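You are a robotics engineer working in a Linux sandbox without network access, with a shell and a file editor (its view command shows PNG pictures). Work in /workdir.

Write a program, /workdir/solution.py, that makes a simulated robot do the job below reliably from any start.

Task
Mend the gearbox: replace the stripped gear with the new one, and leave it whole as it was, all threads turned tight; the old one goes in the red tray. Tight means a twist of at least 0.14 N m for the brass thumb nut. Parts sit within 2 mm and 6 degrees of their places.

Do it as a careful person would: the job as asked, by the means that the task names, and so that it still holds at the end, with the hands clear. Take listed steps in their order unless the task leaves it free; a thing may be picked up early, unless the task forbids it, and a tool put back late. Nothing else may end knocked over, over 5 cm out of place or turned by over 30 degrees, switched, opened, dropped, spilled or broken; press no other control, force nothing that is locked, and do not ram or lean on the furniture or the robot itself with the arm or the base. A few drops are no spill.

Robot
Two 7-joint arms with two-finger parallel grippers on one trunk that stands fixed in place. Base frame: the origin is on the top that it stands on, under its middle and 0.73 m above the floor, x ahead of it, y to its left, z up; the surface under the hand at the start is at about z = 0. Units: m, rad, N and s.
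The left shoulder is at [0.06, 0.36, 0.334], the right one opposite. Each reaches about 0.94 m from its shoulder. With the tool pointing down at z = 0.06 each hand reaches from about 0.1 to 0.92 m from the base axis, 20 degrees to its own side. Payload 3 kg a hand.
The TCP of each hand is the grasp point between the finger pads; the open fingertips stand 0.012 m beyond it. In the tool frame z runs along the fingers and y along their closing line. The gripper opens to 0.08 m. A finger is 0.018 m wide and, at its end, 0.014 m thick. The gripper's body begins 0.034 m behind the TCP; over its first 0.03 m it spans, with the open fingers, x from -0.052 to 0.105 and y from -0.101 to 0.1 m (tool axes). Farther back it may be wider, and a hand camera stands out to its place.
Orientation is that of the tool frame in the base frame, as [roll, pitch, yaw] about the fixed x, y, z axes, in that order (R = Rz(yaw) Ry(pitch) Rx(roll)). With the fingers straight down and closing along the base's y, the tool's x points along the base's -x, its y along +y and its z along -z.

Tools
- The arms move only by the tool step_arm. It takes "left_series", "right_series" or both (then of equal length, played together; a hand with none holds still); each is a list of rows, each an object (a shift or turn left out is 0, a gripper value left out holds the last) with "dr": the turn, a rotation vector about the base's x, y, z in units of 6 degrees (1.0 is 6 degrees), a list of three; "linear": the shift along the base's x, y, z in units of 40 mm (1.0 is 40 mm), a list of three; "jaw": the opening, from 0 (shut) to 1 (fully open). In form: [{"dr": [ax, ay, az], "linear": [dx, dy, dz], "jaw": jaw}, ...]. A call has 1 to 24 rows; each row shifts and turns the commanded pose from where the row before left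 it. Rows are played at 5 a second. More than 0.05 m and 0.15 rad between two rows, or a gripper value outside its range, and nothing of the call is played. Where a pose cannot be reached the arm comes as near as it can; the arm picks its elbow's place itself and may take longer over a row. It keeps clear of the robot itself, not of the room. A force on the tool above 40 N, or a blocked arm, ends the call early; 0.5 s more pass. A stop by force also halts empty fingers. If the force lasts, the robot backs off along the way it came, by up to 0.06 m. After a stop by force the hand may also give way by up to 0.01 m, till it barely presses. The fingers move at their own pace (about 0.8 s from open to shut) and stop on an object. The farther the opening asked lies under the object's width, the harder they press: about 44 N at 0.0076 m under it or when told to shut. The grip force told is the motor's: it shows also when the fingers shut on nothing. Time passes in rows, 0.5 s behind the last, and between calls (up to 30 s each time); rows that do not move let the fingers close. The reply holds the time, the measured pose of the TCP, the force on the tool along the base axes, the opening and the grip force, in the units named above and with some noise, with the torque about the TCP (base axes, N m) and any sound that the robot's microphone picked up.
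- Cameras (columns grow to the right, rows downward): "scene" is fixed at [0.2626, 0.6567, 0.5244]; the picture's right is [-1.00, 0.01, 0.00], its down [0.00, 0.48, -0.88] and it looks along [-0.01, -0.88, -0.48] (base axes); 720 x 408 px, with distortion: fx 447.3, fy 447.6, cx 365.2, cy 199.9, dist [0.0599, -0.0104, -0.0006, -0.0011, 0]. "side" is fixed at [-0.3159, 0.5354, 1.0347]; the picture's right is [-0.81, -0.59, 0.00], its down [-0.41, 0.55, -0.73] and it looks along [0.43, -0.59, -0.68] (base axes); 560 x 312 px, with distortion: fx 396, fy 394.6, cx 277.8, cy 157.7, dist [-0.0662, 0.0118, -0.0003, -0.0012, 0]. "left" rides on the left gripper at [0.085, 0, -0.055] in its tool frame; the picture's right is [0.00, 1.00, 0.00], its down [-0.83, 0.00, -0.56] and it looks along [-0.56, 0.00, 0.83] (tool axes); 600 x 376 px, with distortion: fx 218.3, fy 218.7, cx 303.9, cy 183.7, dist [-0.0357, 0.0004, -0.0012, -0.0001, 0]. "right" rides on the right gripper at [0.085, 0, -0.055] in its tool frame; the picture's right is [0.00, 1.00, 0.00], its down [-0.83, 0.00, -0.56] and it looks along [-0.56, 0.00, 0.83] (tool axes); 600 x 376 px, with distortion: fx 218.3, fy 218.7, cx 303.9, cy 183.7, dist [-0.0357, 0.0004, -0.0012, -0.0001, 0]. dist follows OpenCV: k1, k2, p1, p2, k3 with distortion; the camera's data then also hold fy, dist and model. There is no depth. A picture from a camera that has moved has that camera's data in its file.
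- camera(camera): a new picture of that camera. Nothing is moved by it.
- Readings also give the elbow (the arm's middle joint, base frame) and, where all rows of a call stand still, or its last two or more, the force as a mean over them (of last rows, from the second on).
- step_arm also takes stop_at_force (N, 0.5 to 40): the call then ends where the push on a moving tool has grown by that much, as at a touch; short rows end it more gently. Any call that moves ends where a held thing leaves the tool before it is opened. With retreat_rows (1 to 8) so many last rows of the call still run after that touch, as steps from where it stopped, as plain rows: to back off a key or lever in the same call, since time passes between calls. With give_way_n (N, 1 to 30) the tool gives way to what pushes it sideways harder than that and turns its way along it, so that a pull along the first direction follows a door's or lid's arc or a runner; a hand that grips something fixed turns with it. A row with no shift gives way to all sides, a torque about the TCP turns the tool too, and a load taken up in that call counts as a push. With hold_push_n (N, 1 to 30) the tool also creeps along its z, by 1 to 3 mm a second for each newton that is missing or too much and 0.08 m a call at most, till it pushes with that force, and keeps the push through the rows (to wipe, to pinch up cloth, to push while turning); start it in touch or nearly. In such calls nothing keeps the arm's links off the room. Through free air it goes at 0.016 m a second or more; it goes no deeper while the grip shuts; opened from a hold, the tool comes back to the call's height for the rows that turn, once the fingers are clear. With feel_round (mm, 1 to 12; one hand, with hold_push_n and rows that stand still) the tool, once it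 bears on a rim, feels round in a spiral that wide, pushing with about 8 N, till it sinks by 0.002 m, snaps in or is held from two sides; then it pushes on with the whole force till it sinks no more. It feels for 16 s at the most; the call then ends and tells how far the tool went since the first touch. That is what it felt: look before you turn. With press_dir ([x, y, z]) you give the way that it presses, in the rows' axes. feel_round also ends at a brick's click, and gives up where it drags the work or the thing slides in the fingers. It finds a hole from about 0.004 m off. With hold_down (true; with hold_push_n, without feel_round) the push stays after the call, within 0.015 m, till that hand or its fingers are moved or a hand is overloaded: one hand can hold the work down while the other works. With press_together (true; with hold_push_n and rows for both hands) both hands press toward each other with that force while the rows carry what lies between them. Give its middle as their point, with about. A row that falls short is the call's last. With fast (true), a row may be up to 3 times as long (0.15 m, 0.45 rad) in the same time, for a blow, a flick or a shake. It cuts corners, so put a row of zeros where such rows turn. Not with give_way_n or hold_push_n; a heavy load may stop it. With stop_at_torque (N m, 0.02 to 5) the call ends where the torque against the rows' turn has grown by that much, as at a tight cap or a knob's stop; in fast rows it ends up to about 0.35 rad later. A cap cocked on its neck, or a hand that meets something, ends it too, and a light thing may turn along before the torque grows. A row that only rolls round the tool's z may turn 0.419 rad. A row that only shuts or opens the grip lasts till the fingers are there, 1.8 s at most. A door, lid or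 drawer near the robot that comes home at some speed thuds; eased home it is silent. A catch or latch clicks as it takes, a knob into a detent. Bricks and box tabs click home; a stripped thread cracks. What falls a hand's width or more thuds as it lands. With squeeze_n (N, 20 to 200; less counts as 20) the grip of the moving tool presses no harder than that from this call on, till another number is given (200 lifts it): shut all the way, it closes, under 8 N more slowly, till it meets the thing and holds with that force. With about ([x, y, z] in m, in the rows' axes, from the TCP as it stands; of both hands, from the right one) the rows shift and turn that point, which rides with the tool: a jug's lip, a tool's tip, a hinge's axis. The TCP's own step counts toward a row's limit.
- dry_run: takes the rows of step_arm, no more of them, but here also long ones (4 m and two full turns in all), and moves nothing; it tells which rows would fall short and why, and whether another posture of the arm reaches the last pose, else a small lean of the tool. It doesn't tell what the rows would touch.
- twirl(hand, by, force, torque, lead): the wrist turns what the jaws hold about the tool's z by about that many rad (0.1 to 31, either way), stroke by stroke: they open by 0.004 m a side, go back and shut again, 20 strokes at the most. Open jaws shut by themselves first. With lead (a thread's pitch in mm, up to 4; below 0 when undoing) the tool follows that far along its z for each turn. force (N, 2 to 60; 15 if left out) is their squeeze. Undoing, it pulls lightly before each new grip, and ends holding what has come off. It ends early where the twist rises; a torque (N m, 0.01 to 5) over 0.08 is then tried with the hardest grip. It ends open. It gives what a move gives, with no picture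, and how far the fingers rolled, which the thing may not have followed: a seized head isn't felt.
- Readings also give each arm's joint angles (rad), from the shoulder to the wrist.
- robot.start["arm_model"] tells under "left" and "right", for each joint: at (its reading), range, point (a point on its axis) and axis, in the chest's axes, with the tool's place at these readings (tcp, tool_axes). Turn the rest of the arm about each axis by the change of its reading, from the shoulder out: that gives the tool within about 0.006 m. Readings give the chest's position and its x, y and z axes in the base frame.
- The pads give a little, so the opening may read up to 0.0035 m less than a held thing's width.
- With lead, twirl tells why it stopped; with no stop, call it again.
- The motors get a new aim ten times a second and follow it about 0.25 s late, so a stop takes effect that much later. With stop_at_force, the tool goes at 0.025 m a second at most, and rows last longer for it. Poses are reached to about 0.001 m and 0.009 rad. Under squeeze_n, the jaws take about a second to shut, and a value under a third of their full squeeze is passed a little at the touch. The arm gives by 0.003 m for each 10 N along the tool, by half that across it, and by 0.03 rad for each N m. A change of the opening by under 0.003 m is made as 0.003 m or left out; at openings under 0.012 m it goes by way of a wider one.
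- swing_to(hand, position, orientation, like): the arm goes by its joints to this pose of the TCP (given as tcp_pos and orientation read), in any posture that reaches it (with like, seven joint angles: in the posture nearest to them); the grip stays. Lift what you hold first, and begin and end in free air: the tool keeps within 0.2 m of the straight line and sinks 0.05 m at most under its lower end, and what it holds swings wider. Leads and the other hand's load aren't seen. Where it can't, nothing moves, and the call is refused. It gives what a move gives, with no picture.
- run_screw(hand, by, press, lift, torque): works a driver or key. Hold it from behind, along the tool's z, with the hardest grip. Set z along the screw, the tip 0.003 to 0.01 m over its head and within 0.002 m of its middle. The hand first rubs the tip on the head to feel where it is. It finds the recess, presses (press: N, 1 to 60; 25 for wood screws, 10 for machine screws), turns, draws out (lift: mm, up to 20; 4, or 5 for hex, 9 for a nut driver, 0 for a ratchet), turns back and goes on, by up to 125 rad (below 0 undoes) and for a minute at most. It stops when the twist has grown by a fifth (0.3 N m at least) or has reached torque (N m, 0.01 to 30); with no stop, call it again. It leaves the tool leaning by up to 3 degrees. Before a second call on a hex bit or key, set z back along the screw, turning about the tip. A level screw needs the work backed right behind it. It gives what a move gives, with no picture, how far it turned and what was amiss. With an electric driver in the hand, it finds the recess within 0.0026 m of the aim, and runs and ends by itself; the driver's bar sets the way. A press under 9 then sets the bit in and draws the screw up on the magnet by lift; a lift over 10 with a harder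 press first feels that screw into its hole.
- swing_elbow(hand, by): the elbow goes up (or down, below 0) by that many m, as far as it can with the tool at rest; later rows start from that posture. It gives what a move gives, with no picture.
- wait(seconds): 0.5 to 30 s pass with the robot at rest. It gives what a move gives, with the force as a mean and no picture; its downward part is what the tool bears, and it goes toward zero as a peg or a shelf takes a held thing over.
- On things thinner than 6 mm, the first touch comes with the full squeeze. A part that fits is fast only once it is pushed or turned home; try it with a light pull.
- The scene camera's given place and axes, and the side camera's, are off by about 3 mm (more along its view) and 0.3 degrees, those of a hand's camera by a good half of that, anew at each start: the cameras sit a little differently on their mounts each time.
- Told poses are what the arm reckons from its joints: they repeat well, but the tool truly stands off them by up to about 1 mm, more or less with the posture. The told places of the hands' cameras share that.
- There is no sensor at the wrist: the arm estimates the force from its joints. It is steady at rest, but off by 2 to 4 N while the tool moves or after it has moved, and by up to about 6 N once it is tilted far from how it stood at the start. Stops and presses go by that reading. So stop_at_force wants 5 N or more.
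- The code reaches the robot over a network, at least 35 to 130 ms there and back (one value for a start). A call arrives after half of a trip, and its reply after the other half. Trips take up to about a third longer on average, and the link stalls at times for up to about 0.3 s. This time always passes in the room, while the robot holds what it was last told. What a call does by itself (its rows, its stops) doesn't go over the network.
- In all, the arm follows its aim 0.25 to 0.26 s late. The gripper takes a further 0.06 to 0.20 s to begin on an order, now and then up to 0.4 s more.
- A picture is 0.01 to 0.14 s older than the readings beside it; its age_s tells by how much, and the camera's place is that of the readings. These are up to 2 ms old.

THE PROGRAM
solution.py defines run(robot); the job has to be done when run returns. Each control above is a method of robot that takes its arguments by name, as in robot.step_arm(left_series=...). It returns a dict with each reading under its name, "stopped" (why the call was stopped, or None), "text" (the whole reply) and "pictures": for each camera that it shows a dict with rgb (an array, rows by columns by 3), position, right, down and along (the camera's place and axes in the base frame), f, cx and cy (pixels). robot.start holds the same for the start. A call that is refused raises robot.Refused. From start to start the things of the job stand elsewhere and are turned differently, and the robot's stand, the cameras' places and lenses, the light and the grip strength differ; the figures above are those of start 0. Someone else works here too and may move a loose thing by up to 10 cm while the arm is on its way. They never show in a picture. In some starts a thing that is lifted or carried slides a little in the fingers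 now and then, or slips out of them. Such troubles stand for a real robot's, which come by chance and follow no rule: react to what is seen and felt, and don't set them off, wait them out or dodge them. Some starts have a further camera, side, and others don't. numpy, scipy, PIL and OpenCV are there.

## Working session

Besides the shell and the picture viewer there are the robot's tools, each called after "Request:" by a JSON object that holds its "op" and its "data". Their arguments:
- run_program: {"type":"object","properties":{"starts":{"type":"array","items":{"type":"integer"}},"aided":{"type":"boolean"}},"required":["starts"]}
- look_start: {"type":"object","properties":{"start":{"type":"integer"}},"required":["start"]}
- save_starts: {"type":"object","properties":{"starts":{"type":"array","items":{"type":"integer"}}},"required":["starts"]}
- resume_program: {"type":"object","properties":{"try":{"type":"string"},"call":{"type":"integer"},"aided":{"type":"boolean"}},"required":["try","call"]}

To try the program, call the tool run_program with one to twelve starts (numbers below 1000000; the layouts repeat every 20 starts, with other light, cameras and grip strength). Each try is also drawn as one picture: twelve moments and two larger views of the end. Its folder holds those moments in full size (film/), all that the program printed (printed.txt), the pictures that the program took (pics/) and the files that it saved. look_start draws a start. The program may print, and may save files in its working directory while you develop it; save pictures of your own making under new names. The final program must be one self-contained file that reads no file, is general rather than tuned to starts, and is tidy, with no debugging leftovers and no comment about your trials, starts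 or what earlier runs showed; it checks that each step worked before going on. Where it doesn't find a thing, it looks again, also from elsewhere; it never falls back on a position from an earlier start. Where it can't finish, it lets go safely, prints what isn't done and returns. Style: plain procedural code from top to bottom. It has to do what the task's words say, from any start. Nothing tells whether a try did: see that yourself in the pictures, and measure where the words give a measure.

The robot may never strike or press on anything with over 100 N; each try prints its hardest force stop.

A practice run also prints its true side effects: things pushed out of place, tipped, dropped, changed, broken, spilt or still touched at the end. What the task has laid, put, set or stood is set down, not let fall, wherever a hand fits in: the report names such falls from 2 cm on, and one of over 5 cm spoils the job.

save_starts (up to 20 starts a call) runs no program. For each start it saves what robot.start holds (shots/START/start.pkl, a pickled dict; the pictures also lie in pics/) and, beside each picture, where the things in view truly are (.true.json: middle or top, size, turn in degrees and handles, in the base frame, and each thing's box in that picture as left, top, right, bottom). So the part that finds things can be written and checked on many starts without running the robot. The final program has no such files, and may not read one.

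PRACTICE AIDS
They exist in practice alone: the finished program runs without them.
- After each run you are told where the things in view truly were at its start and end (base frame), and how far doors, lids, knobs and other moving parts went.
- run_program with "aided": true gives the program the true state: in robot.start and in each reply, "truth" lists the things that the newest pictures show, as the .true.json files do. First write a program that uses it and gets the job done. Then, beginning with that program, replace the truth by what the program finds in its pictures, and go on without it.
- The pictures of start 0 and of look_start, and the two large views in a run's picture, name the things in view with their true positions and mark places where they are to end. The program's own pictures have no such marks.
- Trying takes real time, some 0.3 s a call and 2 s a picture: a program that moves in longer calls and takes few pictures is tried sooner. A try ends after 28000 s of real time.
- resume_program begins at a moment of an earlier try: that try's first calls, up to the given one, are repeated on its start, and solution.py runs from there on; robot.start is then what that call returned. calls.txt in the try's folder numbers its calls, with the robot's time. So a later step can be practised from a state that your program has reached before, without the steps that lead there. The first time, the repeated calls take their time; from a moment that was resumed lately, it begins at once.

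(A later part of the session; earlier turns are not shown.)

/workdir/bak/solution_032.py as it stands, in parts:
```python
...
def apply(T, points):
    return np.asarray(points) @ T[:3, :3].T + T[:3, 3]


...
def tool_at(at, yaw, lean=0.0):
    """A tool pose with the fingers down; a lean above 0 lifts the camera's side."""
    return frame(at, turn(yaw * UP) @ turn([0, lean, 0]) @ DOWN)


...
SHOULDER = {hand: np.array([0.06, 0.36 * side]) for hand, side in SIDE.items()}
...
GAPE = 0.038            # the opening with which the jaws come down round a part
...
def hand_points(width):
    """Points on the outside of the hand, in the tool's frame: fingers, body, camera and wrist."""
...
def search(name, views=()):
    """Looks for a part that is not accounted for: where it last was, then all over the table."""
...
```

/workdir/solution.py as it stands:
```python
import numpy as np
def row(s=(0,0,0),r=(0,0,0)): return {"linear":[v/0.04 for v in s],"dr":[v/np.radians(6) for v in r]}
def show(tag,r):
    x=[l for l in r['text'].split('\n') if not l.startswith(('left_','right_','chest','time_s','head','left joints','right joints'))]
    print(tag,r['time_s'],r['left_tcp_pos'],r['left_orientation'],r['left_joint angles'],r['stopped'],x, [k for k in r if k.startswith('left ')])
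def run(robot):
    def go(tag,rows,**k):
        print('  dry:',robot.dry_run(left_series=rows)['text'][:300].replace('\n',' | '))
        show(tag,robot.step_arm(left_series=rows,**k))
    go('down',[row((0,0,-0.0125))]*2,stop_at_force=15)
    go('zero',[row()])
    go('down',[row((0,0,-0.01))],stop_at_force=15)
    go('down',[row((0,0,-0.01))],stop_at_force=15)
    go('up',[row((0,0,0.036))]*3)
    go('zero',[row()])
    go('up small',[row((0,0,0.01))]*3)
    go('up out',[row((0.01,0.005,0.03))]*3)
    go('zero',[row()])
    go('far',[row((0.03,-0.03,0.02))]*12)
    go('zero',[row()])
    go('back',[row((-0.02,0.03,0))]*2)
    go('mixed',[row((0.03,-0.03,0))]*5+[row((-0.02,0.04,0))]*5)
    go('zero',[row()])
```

```bash
cd /workdir && head -14 runs/033_start1/printed.txt | cut -c1-420
```

```text
  dry: every row is in reach
down 882.1 [0.2175, -0.3113, 0.0621] [-3.14, 0.3, -0.639] [0.92, 1.011, 0.534, 1.319, -0.295, 1.157, -2.344] None [] ["left joints allow a turn about the tool's z of"]
  dry: every row is in reach
zero 882.9 [0.2177, -0.3112, 0.0623] [-3.14, 0.3, -0.639] [0.92, 1.011, 0.534, 1.321, -0.297, 1.157, -2.344] None [] ["left joints allow a turn about the tool's z of"]
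  dry: every row is in reach
down 884.0 [0.2176, -0.311, 0.0516] [-3.138, 0.3, -0.639] [0.923, 1.03, 0.529, 1.314, -0.302, 1.145, -2.344] None [] ["left joints allow a turn about the tool's z of"]
  dry: every row is in reach
down 885.0 [0.218, -0.3111, 0.0417] [-3.14, 0.3, -0.639] [0.927, 1.047, 0.524, 1.307, -0.305, 1.133, -2.346] None [] ["left joints allow a turn about the tool's z of"]
  dry: every row is in reach
up 886.3 [0.218, -0.3109, 0.1499] [-3.14, 0.298, -0.639] [0.883, 0.876, 0.586, 1.333, -0.262, 1.278, -2.334] None [] ["left joints allow a turn about the tool's z of"]
  dry: every row is in reach
zero 887.1 [0.218, -0.3109, 0.1499] [-3.14, 0.3, -0.639] [0.883, 0.878, 0.586, 1.332, -0.262, 1.279, -2.334] None [] ["left joints allow a turn about the tool's z of"]
  dry: every row is in reach
up small 888.4 [0.2181, -0.3106, 0.18] [-3.14, 0.298, -0.639] [0.876, 0.84, 0.602, 1.319, -0.25, 1.328, -2.332] None [] ["left joints allow a turn about the tool's z of"]
```

```bash
cd /workdir && cp bak/solution_032.py solution.py && python3 - <<'E'
exec(open('off.py').read())
import re
res=[]
for f in glob.glob('runs/0[23]*/printed.txt'):
    hand='left'
    for l in open(f):
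        m=re.search(r' (pick|take_off) .* (left|right)$',l)
        if m: hand=m.group(2)
        m=re.search(r'in_reach <([-\d.]+) ([-\d.]+) ([-\d.]+) y([-\d.]+) t([\d.]+)v> -> (\w+)',l)
        if m and hand=='left':
            x,y,z,yaw,t=map(float,m.groups()[:5])
            if t>0.001 or y<-420: continue
            T=tool_at(np.array([x,y,z])/1e3,yaw)
            p=apply(T,hand_points(GAPE)); d=np.linalg.norm(p[:,:2]-SHOULDER['right'],axis=1); k=d.argmin()
            if d[k]<0.14: res.append((round(d[k]*1e3),m.group(6)[0],x,y,z,yaw,np.round(p[k]*1e3).tolist()))
for r in sorted(set(map(lambda r:(r[0],r[1],r[2],r[3],r[4],r[5],tuple(r[6])),res))): print(r)
for x,y,z,yaw,t in ((216.2,-309.6,26,2.502,-0.3),(218.5,-311.3,26,2.502,-0.3),(236.7,-352.9,27.5,2.236,-0.25),(231.3,-304.1,27.5,1.675,-0.25),(188.4,-266.2,27.5,2.481,-0.25)):
    T=tool_at(np.array([x,y,z])/1e3,yaw,t); p=apply(T,hand_points(GAPE)); d=np.linalg.norm(p[:,:2]-SHOULDER['right'],axis=1); print(x,y,d.min(),p[d.argmin()])
E
```

```text
(31, 'F', 176.5, -270.6, 85.0, 0.226, (82.0, -338.0, 175.0))
(31, 'F', 176.5, -270.6, 125.0, 0.226, (82.0, -338.0, 215.0))
(38, 'F', 176.5, -270.6, 85.0, -0.574, (90.0, -338.0, 115.0))
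(38, 'F', 176.5, -270.6, 85.0, 2.51, (87.0, -332.0, 115.0))
(38, 'F', 176.5, -270.6, 125.0, -0.574, (90.0, -338.0, 155.0))
(38, 'F', 176.5, -270.6, 125.0, 2.51, (87.0, -332.0, 155.0))
(41, 'F', 176.5, -270.6, 85.0, -1.374, (83.0, -326.0, 115.0))
(41, 'F', 176.5, -270.6, 125.0, -1.374, (83.0, -326.0, 155.0))
(43, 'F', 176.5, -270.6, 85.0, 2.11, (94.0, -334.0, 115.0))
(43, 'F', 176.5, -270.6, 125.0, 2.11, (94.0, -334.0, 155.0))
(44, 'F', 176.5, -270.6, 85.0, -0.974, (98.0, -338.0, 115.0))
(44, 'F', 176.5, -270.6, 85.0, 1.71, (79.0, -321.0, 115.0))
(44, 'F', 176.5, -270.6, 125.0, -0.974, (98.0, -338.0, 155.0))
(44, 'F', 176.5, -270.6, 125.0, 1.71, (79.0, -321.0, 155.0))
(49, 'F', 152.1, -223.3, 30.9, 1.384, (88.0, -320.0, 121.0))
(53, 'F', 198.6, -276.0, 23.5, -1.307, (109.0, -338.0, 54.0))
(54, 'F', 153.4, -224.7, 30.9, 1.533, (104.0, -330.0, 121.0))
(55, 'F', 151.4, -223.9, 85.0, -0.201, (96.0, -318.0, 115.0))
(55, 'F', 151.4, -223.9, 85.0, 2.882, (90.0, -314.0, 115.0))
(55, 'F', 151.4, -223.9, 125.0, -0.201, (96.0, -318.0, 155.0))
(55, 'F', 151.4, -223.9, 125.0, 2.882, (90.0, -314.0, 155.0))
(55, 'F', 153.4, -224.7, 30.9, -0.234, (94.0, -317.0, 61.0))
(55, 'F', 153.4, -224.7, 30.9, 2.907, (94.0, -317.0, 61.0))
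(55, 'F', 176.5, -270.6, 85.0, -0.174, (101.0, -323.0, 225.0))
(55, 'F', 176.5, -270.6, 125.0, -0.174, (101.0, -323.0, 265.0))
(56, 'F', 151.4, -223.9, 85.0, -1.001, (84.0, -310.0, 115.0))
(56, 'F', 151.4, -223.9, 125.0, -1.001, (84.0, -310.0, 155.0))
(56, 'F', 152.1, -223.3, 30.9, 2.838, (87.0, -311.0, 61.0))
(56, 'F', 152.2, -223.5, 85.0, -0.999, (85.0, -310.0, 115.0))
(56, 'F', 152.2, -223.5, 85.0, -0.199, (97.0, -317.0, 115.0))
(56, 'F', 152.2, -223.5, 85.0, 2.884, (91.0, -314.0, 115.0))
(56, 'F', 152.2, -223.5, 125.0, -0.999, (85.0, -310.0, 155.0))
(56, 'F', 152.2, -223.5, 125.0, -0.199, (97.0, -317.0, 155.0))
(56, 'F', 152.2, -223.5, 125.0, 2.884, (91.0, -314.0, 155.0))
(56, 'F', 152.3, -222.9, 85.0, 2.884, (91.0, -313.0, 115.0))
(56, 'F', 152.3, -222.9, 125.0, 2.884, (91.0, -313.0, 155.0))
(56, 'F', 153.4, -224.7, 30.9, -1.02, (84.0, -309.0, 61.0))
(56, 'F', 153.4, -224.7, 30.9, 2.122, (85.0, -309.0, 61.0))
(56, 'F', 176.5, -270.6, 85.0, -1.774, (100.0, -321.0, 225.0))
(56, 'F', 176.5, -270.6, 85.0, 2.91, (98.0, -319.0, 225.0))
(56, 'F', 176.5, -270.6, 125.0, -1.774, (100.0, -321.0, 265.0))
(56, 'F', 176.5, -270.6, 125.0, 2.91, (98.0, -319.0, 265.0))
(56, 'T', 176.5, -270.6, 125.0, -1.774, (100.0, -321.0, 265.0))
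(57, 'F', 152.1, -223.3, 30.9, -0.33, (85.0, -309.0, 61.0))
(57, 'F', 152.1, -223.3, 30.9, 1.591, (109.0, -331.0, 121.0))
(57, 'F', 152.3, -222.9, 85.0, -0.999, (85.0, -309.0, 115.0))
(57, 'F', 152.3, -222.9, 85.0, -0.199, (97.0, -317.0, 115.0))
(57, 'F', 152.3, -222.9, 125.0, -0.999, (85.0, -309.0, 155.0))
(57, 'F', 152.3, -222.9, 125.0, -0.199, (97.0, -317.0, 155.0))
(58, 'F', 151.4, -223.9, 85.0, 2.082, (79.0, -306.0, 115.0))
(58, 'F', 151.4, -223.9, 125.0, 2.082, (79.0, -306.0, 155.0))
(58, 'F', 152.2, -223.5, 85.0, 2.084, (80.0, -305.0, 115.0))
(58, 'F', 152.2, -223.5, 125.0, 2.084, (80.0, -305.0, 155.0))
(58, 'F', 218.2, -305.4, 23.5, -1.573, (115.0, -341.0, 54.0))
(59, 'F', 152.1, -223.3, 30.9, -0.123, (104.0, -321.0, 61.0))
(59, 'F', 152.3, -222.9, 85.0, 2.084, (80.0, -305.0, 115.0))
(60, 'F', 152.1, -223.3, 30.9, -0.746, (100.0, -315.0, 61.0))
(60, 'F', 152.1, -223.3, 30.9, 3.045, (106.0, -322.0, 61.0))
(61, 'F', 151.4, -223.9, 85.0, -0.601, (93.0, -309.0, 115.0))
(61, 'F', 151.4, -223.9, 85.0, 2.482, (98.0, -313.0, 115.0))
(61, 'F', 151.4, -223.9, 125.0, -0.601, (93.0, -309.0, 155.0))
(61, 'F', 151.4, -223.9, 125.0, 2.482, (98.0, -313.0, 155.0))
(61, 'F', 152.1, -223.3, 30.9, 2.422, (102.0, -317.0, 61.0))
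(61, 'F', 152.2, -223.5, 85.0, 2.484, (99.0, -312.0, 115.0))
(61, 'F', 152.2, -223.5, 125.0, 2.484, (99.0, -312.0, 155.0))
(61, 'F', 153.4, -224.7, 30.9, -0.627, (93.0, -308.0, 61.0))
(61, 'F', 153.4, -224.7, 30.9, 2.515, (93.0, -308.0, 61.0))
(62, 'F', 152.1, -223.3, 30.9, 2.007, (74.0, -299.0, 61.0))
(62, 'F', 152.2, -223.5, 85.0, -0.599, (94.0, -309.0, 115.0))
(62, 'F', 152.2, -223.5, 125.0, -0.599, (94.0, -309.0, 155.0))
(62, 'F', 152.3, -222.9, 85.0, -0.599, (94.0, -308.0, 115.0))
(62, 'F', 152.3, -222.9, 85.0, 2.484, (99.0, -312.0, 115.0))
(62, 'F', 152.3, -222.9, 125.0, -0.599, (94.0, -308.0, 155.0))
(62, 'F', 152.3, -222.9, 125.0, 2.484, (99.0, -312.0, 155.0))
(63, 'F', 152.1, -223.3, 30.9, 0.293, (63.0, -297.0, 121.0))
(63, 'F', 153.4, -224.7, 30.9, -0.038, (114.0, -326.0, 61.0))
(63, 'F', 153.4, -224.7, 30.9, 3.104, (114.0, -326.0, 61.0))
(63, 'F', 223.7, -308.2, 23.5, -0.997, (118.0, -334.0, 53.0))
(64, 'F', 151.4, -223.9, 85.0, 1.682, (119.0, -335.0, 175.0))
(65, 'F', 152.2, -223.5, 85.0, 1.684, (120.0, -335.0, 175.0))
(65, 'F', 152.3, -222.9, 85.0, 1.684, (120.0, -334.0, 175.0))
(65, 'F', 176.5, -270.6, 85.0, -2.974, (123.0, -346.0, 225.0))
(65, 'F', 176.5, -270.6, 125.0, -2.974, (123.0, -346.0, 265.0))
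(65, 'F', 220.1, -311.3, 23.5, -0.719, (125.0, -365.0, 54.0))
(66, 'F', 216.9, -309.5, 24.5, -0.657, (125.0, -369.0, 54.0))
(66, 'F', 216.9, -309.5, 24.5, 2.484, (125.0, -369.0, 54.0))
(66, 'F', 217.4, -310.5, 24.4, -0.667, (125.0, -369.0, 54.0))
(66, 'F', 217.4, -310.5, 24.4, 2.475, (125.0, -369.0, 54.0))
(68, 'F', 217.3, -310.4, 24.5, -0.639, (127.0, -372.0, 54.0))
(68, 'F', 217.3, -310.4, 24.5, 2.502, (127.0, -372.0, 54.0))
(68, 'F', 217.9, -310.9, 24.6, -0.641, (127.0, -372.0, 55.0))
(68, 'F', 238.7, -398.2, 85.0, -0.525, (124.0, -384.0, 175.0))
(68, 'F', 238.7, -398.2, 85.0, 0.275, (124.0, -384.0, 175.0))
(68, 'F', 238.7, -398.2, 125.0, -0.525, (124.0, -384.0, 215.0))
(68, 'F', 238.7, -398.2, 125.0, 0.275, (124.0, -384.0, 215.0))
(69, 'F', 217.6, -311.4, 24.7, -0.634, (128.0, -373.0, 55.0))
(69, 'F', 217.6, -311.4, 24.7, 2.507, (128.0, -373.0, 55.0))
(69, 'F', 217.9, -310.9, 24.6, 2.501, (127.0, -372.0, 55.0))
(69, 'F', 218.2, -310.8, 24.6, -0.633, (128.0, -373.0, 55.0))
(69, 'F', 218.2, -310.8, 24.6, 2.509, (128.0, -373.0, 55.0))
(69, 'F', 218.3, -311.5, 24.8, -0.64, (128.0, -373.0, 55.0))
(69, 'F', 218.3, -311.5, 24.8, 2.502, (128.0, -373.0, 55.0))
(69, 'F', 228.2, -321.1, 23.5, -1.279, (126.0, -339.0, 54.0))
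(69, 'F', 236.5, -393.2, 23.9, 0.399, (120.0, -393.0, 114.0))
(70, 'F', 153.4, -224.7, 30.9, 1.729, (126.0, -337.0, 121.0))
(70, 'F', 208.5, -259.1, 85.0, -1.321, (118.0, -319.0, 115.0))
(70, 'F', 233.2, -350.4, 23.5, -1.567, (130.0, -363.0, 54.0))
(71, 'F', 151.4, -223.9, 85.0, 0.199, (55.0, -289.0, 175.0))
(71, 'F', 151.4, -223.9, 125.0, 0.199, (55.0, -289.0, 215.0))
(71, 'F', 152.2, -223.5, 85.0, 0.201, (56.0, -289.0, 175.0))
(71, 'F', 152.2, -223.5, 125.0, 0.201, (56.0, -289.0, 215.0))
(72, 'F', 151.4, -223.9, 85.0, -3.001, (96.0, -297.0, 225.0))
(72, 'F', 151.4, -223.9, 85.0, -1.401, (98.0, -299.0, 225.0))
(72, 'F', 151.4, -223.9, 125.0, -3.001, (96.0, -297.0, 265.0))
(72, 'F', 151.4, -223.9, 125.0, -1.401, (98.0, -299.0, 265.0))
(72, 'F', 152.1, -223.3, 30.9, 0.085, (125.0, -329.0, 61.0))
(72, 'F', 152.3, -222.9, 85.0, 0.201, (56.0, -288.0, 175.0))
(72, 'F', 152.3, -222.9, 125.0, 0.201, (56.0, -288.0, 215.0))
(72, 'F', 223.0, -306.0, 23.5, -1.851, (114.0, -312.0, 54.0))
(73, 'F', 152.1, -223.3, 30.9, -1.369, (101.0, -300.0, 171.0))
(73, 'F', 152.2, -223.5, 85.0, -2.999, (97.0, -297.0, 225.0))
(73, 'F', 152.2, -223.5, 85.0, -1.399, (99.0, -299.0, 225.0))
(73, 'F', 152.2, -223.5, 125.0, -2.999, (97.0, -297.0, 265.0))
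(73, 'F', 152.2, -223.5, 125.0, -1.399, (99.0, -299.0, 265.0))
(73, 'F', 152.3, -222.9, 85.0, -1.399, (99.0, -298.0, 225.0))
(73, 'F', 152.3, -222.9, 125.0, -1.399, (99.0, -298.0, 265.0))
(73, 'F', 153.4, -224.7, 30.9, -2.983, (99.0, -299.0, 171.0))
(73, 'F', 153.4, -224.7, 30.9, -1.412, (99.0, -299.0, 171.0))
(73, 'F', 153.4, -224.7, 30.9, 0.158, (99.0, -299.0, 171.0))
(74, 'F', 152.1, -223.3, 30.9, -3.03, (95.0, -295.0, 171.0))
(74, 'F', 152.3, -222.9, 85.0, -2.999, (97.0, -296.0, 225.0))
(74, 'F', 152.3, -222.9, 125.0, -2.999, (97.0, -296.0, 265.0))
(74, 'F', 238.7, -398.2, 85.0, -2.125, (132.0, -375.0, 115.0))
(74, 'F', 238.7, -398.2, 85.0, 1.758, (131.0, -382.0, 115.0))
(74, 'F', 238.7, -398.2, 125.0, 1.758, (131.0, -382.0, 155.0))
(74, 'F', 247.9, -388.7, 85.0, -0.51, (133.0, -376.0, 175.0))
(74, 'F', 247.9, -388.7, 85.0, 0.29, (133.0, -376.0, 175.0))
(74, 'F', 247.9, -388.7, 125.0, -0.51, (133.0, -376.0, 215.0))
(74, 'F', 247.9, -388.7, 125.0, 0.29, (133.0, -376.0, 215.0))
(75, 'F', 176.5, -270.6, 85.0, -2.174, (104.0, -300.0, 225.0))
(75, 'F', 176.5, -270.6, 125.0, -2.174, (104.0, -300.0, 265.0))
(75, 'F', 238.4, -314.3, 85.0, -1.698, (132.0, -337.0, 115.0))
(75, 'F', 238.7, -398.2, 85.0, -0.125, (134.0, -374.0, 175.0))
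(75, 'F', 238.7, -398.2, 125.0, -0.125, (134.0, -374.0, 215.0))
(75, 'F', 238.7, -353.2, 23.5, -0.992, (133.0, -379.0, 54.0))
(76, 'F', 208.5, -259.1, 85.0, -0.921, (119.0, -312.0, 115.0))
(76, 'F', 236.7, -351.3, 24.7, -0.942, (132.0, -383.0, 55.0))
(76, 'F', 236.7, -351.3, 24.7, 2.199, (132.0, -383.0, 55.0))
(76, 'F', 238.4, -314.3, 85.0, -0.898, (135.0, -350.0, 115.0))
(76, 'F', 238.7, -398.2, 85.0, -1.325, (130.0, -388.0, 115.0))
(76, 'F', 238.7, -398.2, 125.0, -1.325, (130.0, -388.0, 155.0))
(76, 'T', 235.1, -356.4, 23.5, -0.714, (125.0, -320.0, 113.0))
(77, 'F', 152.1, -223.3, 30.9, -1.576, (87.0, -288.0, 171.0))
(77, 'F', 153.4, -224.7, 30.9, -1.609, (86.0, -287.0, 171.0))
(77, 'F', 236.3, -353.3, 24.7, -0.925, (132.0, -387.0, 55.0))
(77, 'F', 236.3, -353.3, 24.7, 2.217, (132.0, -387.0, 55.0))
(77, 'F', 236.8, -353.0, 24.8, -0.935, (133.0, -385.0, 55.0))
(77, 'F', 236.8, -353.0, 24.8, 2.207, (133.0, -385.0, 55.0))
(78, 'T', 208.5, -259.1, 85.0, -0.121, (97.0, -291.0, 175.0))
(78, 'T', 228.8, -273.0, 85.0, -0.096, (118.0, -308.0, 175.0))
(79, 'F', 238.7, -398.2, 85.0, -1.725, (139.0, -371.0, 115.0))
(79, 'F', 238.7, -398.2, 125.0, -1.725, (139.0, -371.0, 155.0))
(80, 'F', 198.4, -236.1, 85.0, -1.328, (107.0, -296.0, 115.0))
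(80, 'F', 222.7, -264.6, 85.0, 1.782, (130.0, -321.0, 115.0))
(80, 'F', 234.5, -354.9, 24.7, -0.755, (126.0, -314.0, 115.0))
(81, 'F', 176.5, -270.6, 85.0, -2.574, (128.0, -315.0, 225.0))
(81, 'F', 176.5, -270.6, 125.0, -2.574, (128.0, -315.0, 265.0))
(81, 'F', 238.4, -314.3, 85.0, -1.298, (139.0, -342.0, 115.0))
(81, 'F', 238.7, -398.2, 85.0, -0.925, (138.0, -340.0, 175.0))
(81, 'F', 238.7, -398.2, 125.0, -0.925, (138.0, -340.0, 215.0))
(81, 'F', 247.9, -388.7, 85.0, -2.11, (141.0, -367.0, 115.0))
(81, 'F', 247.9, -388.7, 85.0, 1.773, (140.0, -374.0, 115.0))
(81, 'F', 247.9, -388.7, 125.0, -2.11, (141.0, -367.0, 155.0))
(81, 'F', 247.9, -388.7, 125.0, 1.773, (140.0, -374.0, 155.0))
(82, 'F', 198.4, -236.1, 85.0, -0.928, (123.0, -307.0, 115.0))
(82, 'F', 247.9, -388.7, 85.0, -1.31, (139.0, -380.0, 115.0))
(82, 'F', 247.9, -388.7, 125.0, -1.31, (139.0, -380.0, 155.0))
(83, 'F', 228.8, -273.0, 85.0, -1.296, (139.0, -336.0, 115.0))
(83, 'F', 228.8, -273.0, 85.0, -0.896, (126.0, -309.0, 115.0))
(83, 'F', 234.5, -354.9, 24.7, 2.387, (143.0, -358.0, 165.0))
(83, 'F', 247.9, -388.7, 85.0, -0.11, (143.0, -366.0, 116.0))
(83, 'F', 247.9, -388.7, 125.0, -0.11, (143.0, -366.0, 156.0))
(83, 'T', 246.5, -289.6, 85.0, -0.077, (136.0, -326.0, 175.0))
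(84, 'F', 151.4, -223.9, 85.0, -2.601, (129.0, -313.0, 225.0))
(84, 'F', 152.1, -223.3, 30.9, -2.615, (129.0, -312.0, 171.0))
(85, 'F', 152.2, -223.5, 85.0, -2.599, (130.0, -313.0, 225.0))
(85, 'F', 152.3, -222.9, 85.0, -2.599, (130.0, -312.0, 225.0))
(85, 'F', 153.4, -224.7, 30.9, -2.591, (132.0, -314.0, 171.0))
(85, 'T', 222.7, -264.6, 125.0, -0.501, (142.0, -338.0, 155.0))
(85, 'T', 238.4, -314.3, 85.0, -0.498, (123.0, -303.0, 175.0))
(87, 'F', 215.6, -248.5, 24.2, -0.844, (123.0, -299.0, 54.0))
(87, 'F', 215.6, -248.5, 24.2, 2.298, (123.0, -299.0, 54.0))
(87, 'F', 247.9, -388.7, 85.0, -1.71, (146.0, -374.0, 115.0))
(87, 'F', 247.9, -388.7, 125.0, -1.71, (146.0, -374.0, 155.0))
(87, 'T', 249.5, -322.4, 85.0, -0.885, (147.0, -360.0, 115.0))
(88, 'F', 151.4, -223.9, 85.0, -1.801, (84.0, -275.0, 225.0))
(88, 'F', 151.4, -223.9, 125.0, -1.801, (84.0, -275.0, 265.0))
(88, 'F', 152.1, -223.3, 30.9, -1.784, (75.0, -273.0, 171.0))
(88, 'F', 153.4, -224.7, 30.9, -1.805, (86.0, -275.0, 171.0))
(88, 'F', 233.1, -266.4, 24.3, 2.411, (138.0, -319.0, 54.0))
(88, 'T', 208.5, -259.1, 85.0, -1.721, (135.0, -314.0, 225.0))
(88, 'T', 209.2, -274.4, 25.6, -2.125, (120.0, -295.0, 166.0))
(89, 'F', 152.2, -223.5, 85.0, -1.799, (85.0, -275.0, 225.0))
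(89, 'F', 152.2, -223.5, 125.0, -1.799, (85.0, -275.0, 265.0))
(89, 'T', 228.8, -273.0, 85.0, -1.696, (122.0, -296.0, 115.0))
(90, 'F', 152.3, -222.9, 85.0, -1.799, (85.0, -274.0, 225.0))
(90, 'F', 152.3, -222.9, 125.0, -1.799, (85.0, -274.0, 265.0))
(90, 'F', 246.5, -289.6, 85.0, -0.877, (144.0, -328.0, 115.0))
(90, 'F', 249.5, -322.4, 85.0, -1.285, (147.0, -340.0, 115.0))
(90, 'T', 233.5, -307.1, 40.3, -2.102, (145.0, -330.0, 180.0))
(91, 'F', 236.5, -393.2, 23.9, -2.743, (151.0, -359.0, 164.0))
(91, 'F', 238.7, -398.2, 85.0, -2.525, (148.0, -383.0, 225.0))
(91, 'F', 238.7, -398.2, 85.0, 2.158, (149.0, -380.0, 225.0))
(91, 'F', 238.7, -398.2, 125.0, 2.158, (149.0, -380.0, 265.0))
(91, 'F', 247.9, -388.7, 85.0, -0.91, (147.0, -332.0, 175.0))
(91, 'F', 247.9, -388.7, 125.0, -0.91, (147.0, -332.0, 215.0))
(92, 'T', 238.4, -314.3, 85.0, -2.098, (150.0, -338.0, 225.0))
(92, 'T', 246.5, -289.6, 85.0, -1.677, (140.0, -314.0, 115.0))
(93, 'T', 198.4, -236.1, 85.0, -0.128, (150.0, -334.0, 115.0))
(93, 'T', 239.2, -314.0, 40.1, -2.096, (150.0, -338.0, 180.0))
(94, 'T', 245.9, -278.2, 85.0, -0.873, (144.0, -317.0, 115.0))
(95, 'T', 198.4, -236.1, 85.0, -1.728, (124.0, -290.0, 225.0))
(95, 'T', 246.7, -278.3, 85.0, -0.872, (145.0, -317.0, 115.0))
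(96, 'F', 246.5, -289.6, 85.0, -1.277, (151.0, -331.0, 115.0))
(98, 'F', 247.9, -388.7, 85.0, -2.51, (157.0, -375.0, 225.0))
(98, 'F', 247.9, -388.7, 85.0, 2.173, (158.0, -372.0, 225.0))
(98, 'F', 247.9, -388.7, 125.0, -2.51, (157.0, -375.0, 265.0))
(98, 'F', 247.9, -388.7, 125.0, 2.173, (158.0, -372.0, 265.0))
(99, 'F', 151.4, -223.9, 85.0, -2.201, (122.0, -283.0, 225.0))
(99, 'F', 151.4, -223.9, 125.0, -2.201, (122.0, -283.0, 265.0))
(99, 'F', 153.4, -224.7, 30.9, -2.198, (115.0, -277.0, 171.0))
(99, 'F', 237.1, -263.1, 24.3, 2.111, (143.0, -306.0, 54.0))
(99, 'F', 245.9, -278.2, 85.0, -1.273, (154.0, -331.0, 115.0))
(99, 'F', 246.7, -278.3, 85.0, -1.272, (155.0, -332.0, 115.0))
(99, 'T', 241.9, -261.2, 24.3, 1.811, (150.0, -321.0, 54.0))
(100, 'F', 152.1, -223.3, 30.9, -2.2, (123.0, -282.0, 171.0))
(100, 'F', 152.2, -223.5, 85.0, -2.199, (123.0, -282.0, 225.0))
(100, 'F', 152.2, -223.5, 125.0, -2.199, (123.0, -282.0, 265.0))
(100, 'F', 152.3, -222.9, 85.0, -2.199, (123.0, -282.0, 225.0))
(100, 'F', 152.3, -222.9, 125.0, -2.199, (123.0, -282.0, 265.0))
(101, 'T', 187.9, -236.3, 23.4, -2.734, (154.0, -322.0, 163.0))
(102, 'F', 238.7, -398.2, 85.0, -2.925, (161.0, -349.0, 225.0))
(102, 'T', 228.9, -273.6, 40.3, -2.096, (140.0, -297.0, 180.0))
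(102, 'T', 239.7, -241.5, 85.0, 0.334, (153.0, -319.0, 175.0))
(103, 'T', 222.7, -264.6, 85.0, -2.101, (134.0, -288.0, 225.0))
(104, 'T', 249.3, -261.8, 85.0, 0.339, (159.0, -328.0, 116.0))
(105, 'F', 238.7, -398.2, 85.0, 2.558, (149.0, -417.0, 225.0))
(106, 'T', 224.8, -210.6, 125.0, 0.325, (138.0, -287.0, 215.0))
(106, 'T', 224.8, -210.5, 125.0, 0.325, (138.0, -287.0, 215.0))
(107, 'T', 225.0, -210.4, 125.0, 0.325, (138.0, -287.0, 215.0))
(107, 'T', 236.6, -224.4, 85.0, 0.337, (150.0, -302.0, 175.0))
(107, 'T', 238.3, -324.6, 24.3, 3.002, (165.0, -380.0, 164.0))
(107, 'T', 239.7, -241.5, 85.0, -1.266, (152.0, -307.0, 115.0))
(107, 'T', 249.3, -261.8, 85.0, -1.261, (162.0, -327.0, 115.0))
(107, 'T', 260.1, -284.9, 85.0, 0.345, (159.0, -321.0, 116.0))
(108, 'T', 232.5, -267.1, 26.9, -2.088, (144.0, -291.0, 167.0))
(108, 'T', 246.1, -289.9, 40.4, -2.077, (158.0, -315.0, 180.0))
(109, 'F', 247.9, -388.7, 85.0, 2.573, (158.0, -408.0, 225.0))
(109, 'F', 247.9, -388.7, 125.0, 2.573, (158.0, -408.0, 265.0))
(109, 'T', 251.1, -254.4, 85.0, 0.345, (162.0, -322.0, 175.0))
(110, 'T', 249.5, -322.4, 85.0, -2.485, (158.0, -311.0, 225.0))
(110, 'T', 254.5, -257.9, 24.9, 0.638, (148.0, -295.0, 115.0))
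(111, 'F', 247.9, -388.7, 85.0, -2.91, (170.0, -340.0, 225.0))
(111, 'F', 247.9, -388.7, 125.0, -2.91, (170.0, -340.0, 265.0))
(111, 'T', 260.1, -284.9, 85.0, -1.255, (166.0, -328.0, 115.0))
(111, 'T', 262.7, -358.0, 27.2, 2.435, (171.0, -365.0, 167.0))
(112, 'T', 188.4, -172.5, 27.1, 1.464, (132.0, -274.0, 117.0))
(112, 'T', 193.0, -183.8, 85.0, 0.284, (103.0, -257.0, 175.0))
(112, 'T', 193.1, -183.7, 85.0, 0.284, (103.0, -257.0, 175.0))
(112, 'T', 193.8, -183.8, 85.0, 0.285, (104.0, -257.0, 175.0))
(112, 'T', 251.1, -254.4, 85.0, -1.255, (164.0, -321.0, 115.0))
(113, 'F', 283.4, -403.2, 85.0, -0.471, (168.0, -395.0, 175.0))
(113, 'T', 190.3, -173.3, 23.2, 0.436, (112.0, -259.0, 113.0))
(113, 'T', 232.9, -209.4, 125.0, 0.339, (147.0, -287.0, 215.0))
(113, 'T', 247.4, -233.3, 85.0, 0.35, (162.0, -312.0, 175.0))
(113, 'T', 253.0, -246.5, 85.0, 0.352, (168.0, -326.0, 175.0))
(113, 'T', 283.4, -403.2, 85.0, 0.329, (168.0, -395.0, 175.0))
(114, 'T', 224.8, -210.6, 125.0, -1.275, (137.0, -275.0, 155.0))
(114, 'T', 236.6, -224.4, 85.0, -1.263, (149.0, -290.0, 115.0))
(114, 'T', 247.3, -277.9, 25.6, -2.071, (159.0, -304.0, 166.0))
(115, 'T', 199.0, -234.6, 40.3, -2.127, (119.0, -261.0, 180.0))
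(115, 'T', 224.8, -210.5, 125.0, -1.275, (137.0, -275.0, 155.0))
(115, 'T', 225.0, -210.4, 125.0, -1.275, (137.0, -275.0, 155.0))
(115, 'T', 249.5, -255.2, 85.0, -0.457, (172.0, -332.0, 115.0))
(116, 'T', 188.6, -174.9, 23.5, 1.61, (148.0, -284.0, 113.0))
(117, 'T', 253.0, -246.5, 85.0, -1.248, (167.0, -313.0, 115.0))
(118, 'F', 238.7, -398.2, 85.0, 2.958, (175.0, -386.0, 225.0))
(118, 'T', 188.4, -172.5, 27.1, 1.611, (148.0, -281.0, 117.0))
(118, 'T', 247.4, -233.3, 85.0, -1.25, (161.0, -300.0, 115.0))
(118, 'T', 294.3, -366.8, 85.0, -0.444, (178.0, -361.0, 175.0))
(119, 'F', 283.4, -403.2, 85.0, -2.071, (176.0, -385.0, 115.0))
(119, 'F', 283.4, -403.2, 85.0, -0.071, (178.0, -373.0, 175.0))
(119, 'F', 292.7, -389.4, 23.8, 0.301, (177.0, -378.0, 114.0))
(119, 'T', 262.2, -255.9, 27.3, -0.665, (170.0, -315.0, 57.0))
(119, 'T', 285.7, -356.4, 24.3, -2.051, (178.0, -341.0, 54.0))
(119, 'T', 292.7, -389.0, 85.0, 0.345, (177.0, -383.0, 175.0))
(120, 'F', 283.4, -403.2, 85.0, -0.871, (180.0, -350.0, 175.0))
(120, 'T', 226.8, -212.2, 27.1, -0.894, (154.0, -286.0, 57.0))
(120, 'T', 235.4, -219.8, 27.9, 2.351, (145.0, -275.0, 58.0))
(120, 'T', 263.3, -257.9, 26.4, 2.478, (171.0, -317.0, 56.0))
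(121, 'F', 283.4, -403.2, 85.0, -1.271, (174.0, -399.0, 115.0))
(121, 'F', 292.7, -389.4, 23.8, -0.681, (181.0, -357.0, 114.0))
(121, 'T', 232.9, -209.4, 125.0, -1.261, (146.0, -275.0, 155.0))
(121, 'T', 263.1, -253.9, 85.0, 0.363, (171.0, -313.0, 175.0))
(121, 'T', 275.8, -287.1, 85.0, 0.366, (172.0, -315.0, 116.0))
(121, 'T', 283.4, -403.2, 85.0, -1.271, (174.0, -399.0, 115.0))
(122, 'F', 292.7, -389.4, 23.8, 0.105, (182.0, -356.0, 114.0))
(122, 'T', 231.9, -262.3, 28.7, -2.294, (140.0, -268.0, 169.0))
(122, 'T', 258.5, -366.1, 24.9, 2.763, (174.0, -402.0, 165.0))
(122, 'T', 278.3, -323.4, 23.8, -2.047, (170.0, -308.0, 54.0))
(122, 'T', 292.3, -373.9, 23.8, -0.675, (181.0, -342.0, 114.0))
(123, 'T', 193.0, -183.8, 85.0, -1.316, (102.0, -245.0, 115.0))
(123, 'T', 193.1, -183.7, 85.0, -1.316, (102.0, -244.0, 115.0))
(123, 'T', 193.8, -183.8, 85.0, -1.315, (103.0, -245.0, 115.0))
(123, 'T', 203.2, -172.3, 25.3, 1.49, (150.0, -275.0, 115.0))
(123, 'T', 293.0, -372.8, 23.8, -0.674, (181.0, -341.0, 114.0))
(123, 'T', 295.3, -320.4, 25.5, -0.154, (183.0, -348.0, 115.0))
(124, 'F', 283.4, -403.2, 85.0, -1.671, (183.0, -369.0, 115.0))
(124, 'T', 247.5, -221.8, 26.9, 1.883, (161.0, -288.0, 57.0))
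(124, 'T', 260.7, -247.0, 28.8, 2.585, (176.0, -315.0, 59.0))
(124, 'T', 263.1, -253.9, 85.0, -1.237, (178.0, -322.0, 115.0))
(124, 'T', 292.1, -374.9, 40.4, -2.05, (184.0, -359.0, 70.0))
(125, 'F', 247.9, -388.7, 85.0, 2.973, (184.0, -378.0, 225.0))
(125, 'F', 247.9, -388.7, 125.0, 2.973, (184.0, -378.0, 265.0))
(125, 'F', 292.7, -389.4, 23.8, -2.055, (185.0, -373.0, 54.0))
(125, 'F', 292.7, -389.4, 23.8, -0.288, (181.0, -391.0, 114.0))
(125, 'F', 294.3, -366.8, 85.0, -1.244, (185.0, -366.0, 115.0))
(125, 'T', 211.1, -243.4, 24.2, -2.415, (155.0, -278.0, 164.0))
(125, 'T', 275.8, -287.1, 85.0, -1.234, (179.0, -321.0, 115.0))
(125, 'T', 292.4, -356.3, 23.3, -0.668, (181.0, -325.0, 113.0))
(125, 'T', 292.5, -373.5, 39.6, -2.049, (184.0, -358.0, 70.0))
(125, 'T', 292.7, -373.0, 40.4, -2.049, (185.0, -358.0, 70.0))
(126, 'T', 188.6, -219.1, 25.5, -2.345, (151.0, -273.0, 166.0))
(126, 'T', 189.3, -195.8, 23.6, -1.787, (112.0, -245.0, 164.0))
(126, 'T', 292.5, -352.7, 40.2, -2.041, (184.0, -338.0, 70.0))
(126, 'T', 292.7, -389.0, 85.0, -1.255, (184.0, -387.0, 115.0))
(126, 'T', 293.9, -373.7, 40.2, -2.048, (186.0, -358.0, 70.0))
(126, 'T', 294.3, -366.8, 85.0, -2.044, (186.0, -352.0, 115.0))
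(127, 'F', 292.7, -389.4, 23.8, -1.466, (186.0, -364.0, 54.0))
(127, 'F', 292.7, -389.4, 23.8, -0.092, (187.0, -369.0, 55.0))
(127, 'T', 276.0, -278.2, 29.1, -1.13, (173.0, -300.0, 59.0))
(127, 'T', 291.8, -308.8, 85.0, 0.377, (180.0, -317.0, 175.0))
(128, 'T', 186.6, -172.5, 25.6, 1.876, (99.0, -238.0, 56.0))
(128, 'T', 188.4, -172.5, 85.0, 1.764, (165.0, -286.0, 175.0))
(128, 'T', 232.9, -262.0, 29.4, -2.385, (156.0, -275.0, 169.0))
(128, 'T', 247.4, -233.3, 25.8, -1.635, (142.0, -263.0, 56.0))
(128, 'T', 249.5, -255.2, 85.0, -2.057, (162.0, -282.0, 225.0))
(128, 'T', 275.8, -278.7, 29.3, -1.2, (180.0, -316.0, 59.0))
(129, 'T', 202.9, -180.0, 125.0, -1.297, (113.0, -243.0, 155.0))
(129, 'T', 213.2, -178.1, 22.9, -1.097, (138.0, -257.0, 53.0))
(129, 'T', 216.4, -185.9, 85.0, -0.877, (160.0, -279.0, 115.0))
(129, 'T', 240.0, -204.4, 85.0, 2.636, (159.0, -277.0, 115.0))
(130, 'T', 239.6, -241.1, 40.1, -2.066, (152.0, -267.0, 180.0))
(130, 'T', 261.7, -225.3, 85.0, 0.376, (179.0, -306.0, 175.0))
(130, 'T', 262.3, -227.0, 85.0, 0.376, (179.0, -308.0, 175.0))
(130, 'T', 289.4, -368.3, 25.6, -2.259, (187.0, -331.0, 56.0))
(130, 'T', 305.7, -354.8, 24.2, -0.454, (190.0, -348.0, 114.0))
(131, 'F', 292.7, -389.4, 23.8, -1.662, (191.0, -368.0, 54.0))
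(131, 'F', 294.3, -366.8, 85.0, -1.644, (191.0, -371.0, 115.0))
(131, 'T', 231.9, -208.0, 24.2, -1.507, (131.0, -250.0, 54.0))
(132, 'T', 188.4, -172.5, 125.0, -1.32, (98.0, -233.0, 155.0))
(132, 'T', 245.9, -278.2, 85.0, -2.473, (161.0, -276.0, 225.0))
(132, 'T', 246.7, -278.3, 85.0, -2.472, (162.0, -276.0, 225.0))
(132, 'T', 260.4, -217.9, 85.0, 0.378, (178.0, -299.0, 175.0))
(132, 'T', 287.2, -284.6, 85.0, 0.383, (184.0, -314.0, 175.0))
(132, 'T', 291.8, -308.8, 85.0, -1.223, (183.0, -310.0, 115.0))
(132, 'T', 307.3, -347.5, 85.0, 0.38, (191.0, -345.0, 175.0))
(133, 'T', 202.9, -180.0, 125.0, 1.786, (110.0, -237.0, 155.0))
(133, 'T', 266.9, -230.2, 85.0, 0.381, (184.0, -312.0, 175.0))
(133, 'T', 293.4, -372.3, 27.1, -2.255, (191.0, -335.0, 57.0))
(134, 'F', 292.7, -389.4, 23.8, -1.073, (185.0, -407.0, 54.0))
(134, 'T', 247.2, -233.6, 26.3, -1.75, (172.0, -286.0, 166.0))
(134, 'T', 251.3, -209.7, 125.0, -1.232, (166.0, -278.0, 155.0))
(134, 'T', 261.7, -225.3, 85.0, -1.224, (177.0, -294.0, 115.0))
(134, 'T', 262.3, -227.0, 85.0, -1.224, (178.0, -296.0, 115.0))
(135, 'T', 240.0, -204.4, 85.0, -0.847, (163.0, -273.0, 115.0))
(135, 'T', 290.6, -293.7, 28.9, -0.446, (175.0, -288.0, 119.0))
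(135, 'T', 295.6, -307.0, 28.9, -0.838, (195.0, -349.0, 59.0))
(136, 'T', 216.6, -187.8, 27.3, 1.713, (120.0, -238.0, 57.0))
(136, 'T', 230.7, -175.6, 85.0, 0.352, (146.0, -255.0, 175.0))
(136, 'T', 258.6, -207.0, 85.0, 0.381, (176.0, -289.0, 175.0))
(136, 'T', 287.2, -284.6, 85.0, -1.217, (186.0, -309.0, 115.0))
(137, 'F', 294.3, -366.8, 85.0, -0.844, (190.0, -317.0, 175.0))
(137, 'T', 250.0, -207.9, 40.3, 2.09, (178.0, -290.0, 70.0))
(137, 'T', 260.4, -217.9, 85.0, -1.222, (176.0, -287.0, 115.0))
(137, 'T', 263.2, -257.5, 39.4, -2.038, (176.0, -286.0, 179.0))
(137, 'T', 266.9, -230.2, 85.0, -1.219, (183.0, -299.0, 115.0))
(137, 'T', 292.9, -322.5, 23.9, -0.638, (180.0, -295.0, 114.0))
(138, 'T', 209.0, -164.8, 165.0, -0.879, (153.0, -258.0, 195.0))
(138, 'T', 236.7, -187.7, 85.0, -0.444, (160.0, -265.0, 115.0))
(138, 'T', 248.2, -208.7, 40.4, 2.283, (162.0, -267.0, 70.0))
(138, 'T', 292.2, -373.8, 27.1, -2.349, (194.0, -327.0, 57.0))
(138, 'T', 292.9, -322.7, 23.6, -0.653, (181.0, -293.0, 114.0))
(138, 'T', 293.3, -341.0, 24.6, -0.789, (195.0, -388.0, 55.0))
(138, 'T', 293.4, -322.3, 23.4, -0.652, (181.0, -293.0, 113.0))
(138, 'T', 294.0, -339.5, 25.5, -0.787, (196.0, -387.0, 55.0))
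(138, 'T', 294.0, -337.0, 25.6, -0.786, (196.0, -384.0, 56.0))
(139, 'T', 187.5, -173.3, 23.2, -2.711, (156.0, -259.0, 163.0))
(139, 'T', 187.9, -172.0, 25.4, -2.743, (153.0, -257.0, 165.0))
(139, 'T', 201.2, -163.3, 28.6, -0.639, (140.0, -246.0, 59.0))
(139, 'T', 307.3, -347.5, 85.0, -1.22, (198.0, -349.0, 115.0))
(140, 'T', 209.0, -164.8, 165.0, 3.004, (159.0, -262.0, 195.0))
216.2 -309.6 0.07616420174379866 [ 0.13 -0.38  0.07]
218.5 -311.3 0.07879399634772097 [ 0.14 -0.38  0.07]
236.7 -352.9 0.08609018614391226 [ 0.14 -0.39  0.07]
231.3 -304.1 0.0731988810786467 [ 0.13 -0.35  0.12]
188.4 -266.2 0.052472103346367205 [ 0.1  -0.33  0.07]
```

```bash
cd /workdir && python3 - <<'E'
import re,glob
for f in sorted(glob.glob('runs/02[259]*/printed.txt')):
    L=open(f).read().split('\n'); last={}
    for i,l in enumerate(L):
        m=re.search(r'still_there (.*) #\d+ -> False',l)
        if m:
            name=m.group(1); was=re.search(r'fit <([-\d.]+) ([-\d.]+) ([-\d.]+)',L[i-1])
            for k in L[i:i+200]:
                n=re.search(r'recognise %s .* -> \(<([-\d.]+) ([-\d.]+) ([-\d.]+) y\S+ t([\d.]+)v?> ([\d.]+)'%name,k)
                if n and float(n.group(5))>1.3:
                    print(f.split('/')[1],l.split()[0],name,was and was.groups(),'->',n.groups()); break
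E
```

```text
022_start13 370.2 new gear ('230.7', '-175.6', '11.9') -> ('232.4', '-177.0', '8.7', '0.013', '1.657')
025_start3 712.2 knob ('336.1', '-189.1', '9.1') -> ('249.6', '-149.0', '17.3', '1.498', '1.449')
025_start3 822.4 knob ('246.9', '-173.1', '13.4') -> ('245.6', '-170.4', '16.7', '1.491', '1.427')
025_start3 945.5 knob ('246.7', '-172.8', '12.2') -> ('247.0', '-170.7', '16.8', '1.498', '1.448')
025_start4 700.2 knob ('188.4', '-172.5', '9.1') -> ('264.1', '-190.0', '17.1', '1.479', '1.555')
025_start5 593.2 second nut ('247.4', '-233.3', '9.3') -> ('209.2', '-274.4', '9.0', '0.019', '1.567')
025_start8 577.5 second nut ('246.7', '-278.3', '9.1') -> ('296.7', '-209.9', '10.0', '0.007', '1.463')
029_start10 280.9 knob ('338.3', '-191.1', '8.8') -> ('333.6', '-191.6', '7.9', '0.014', '1.551')
```

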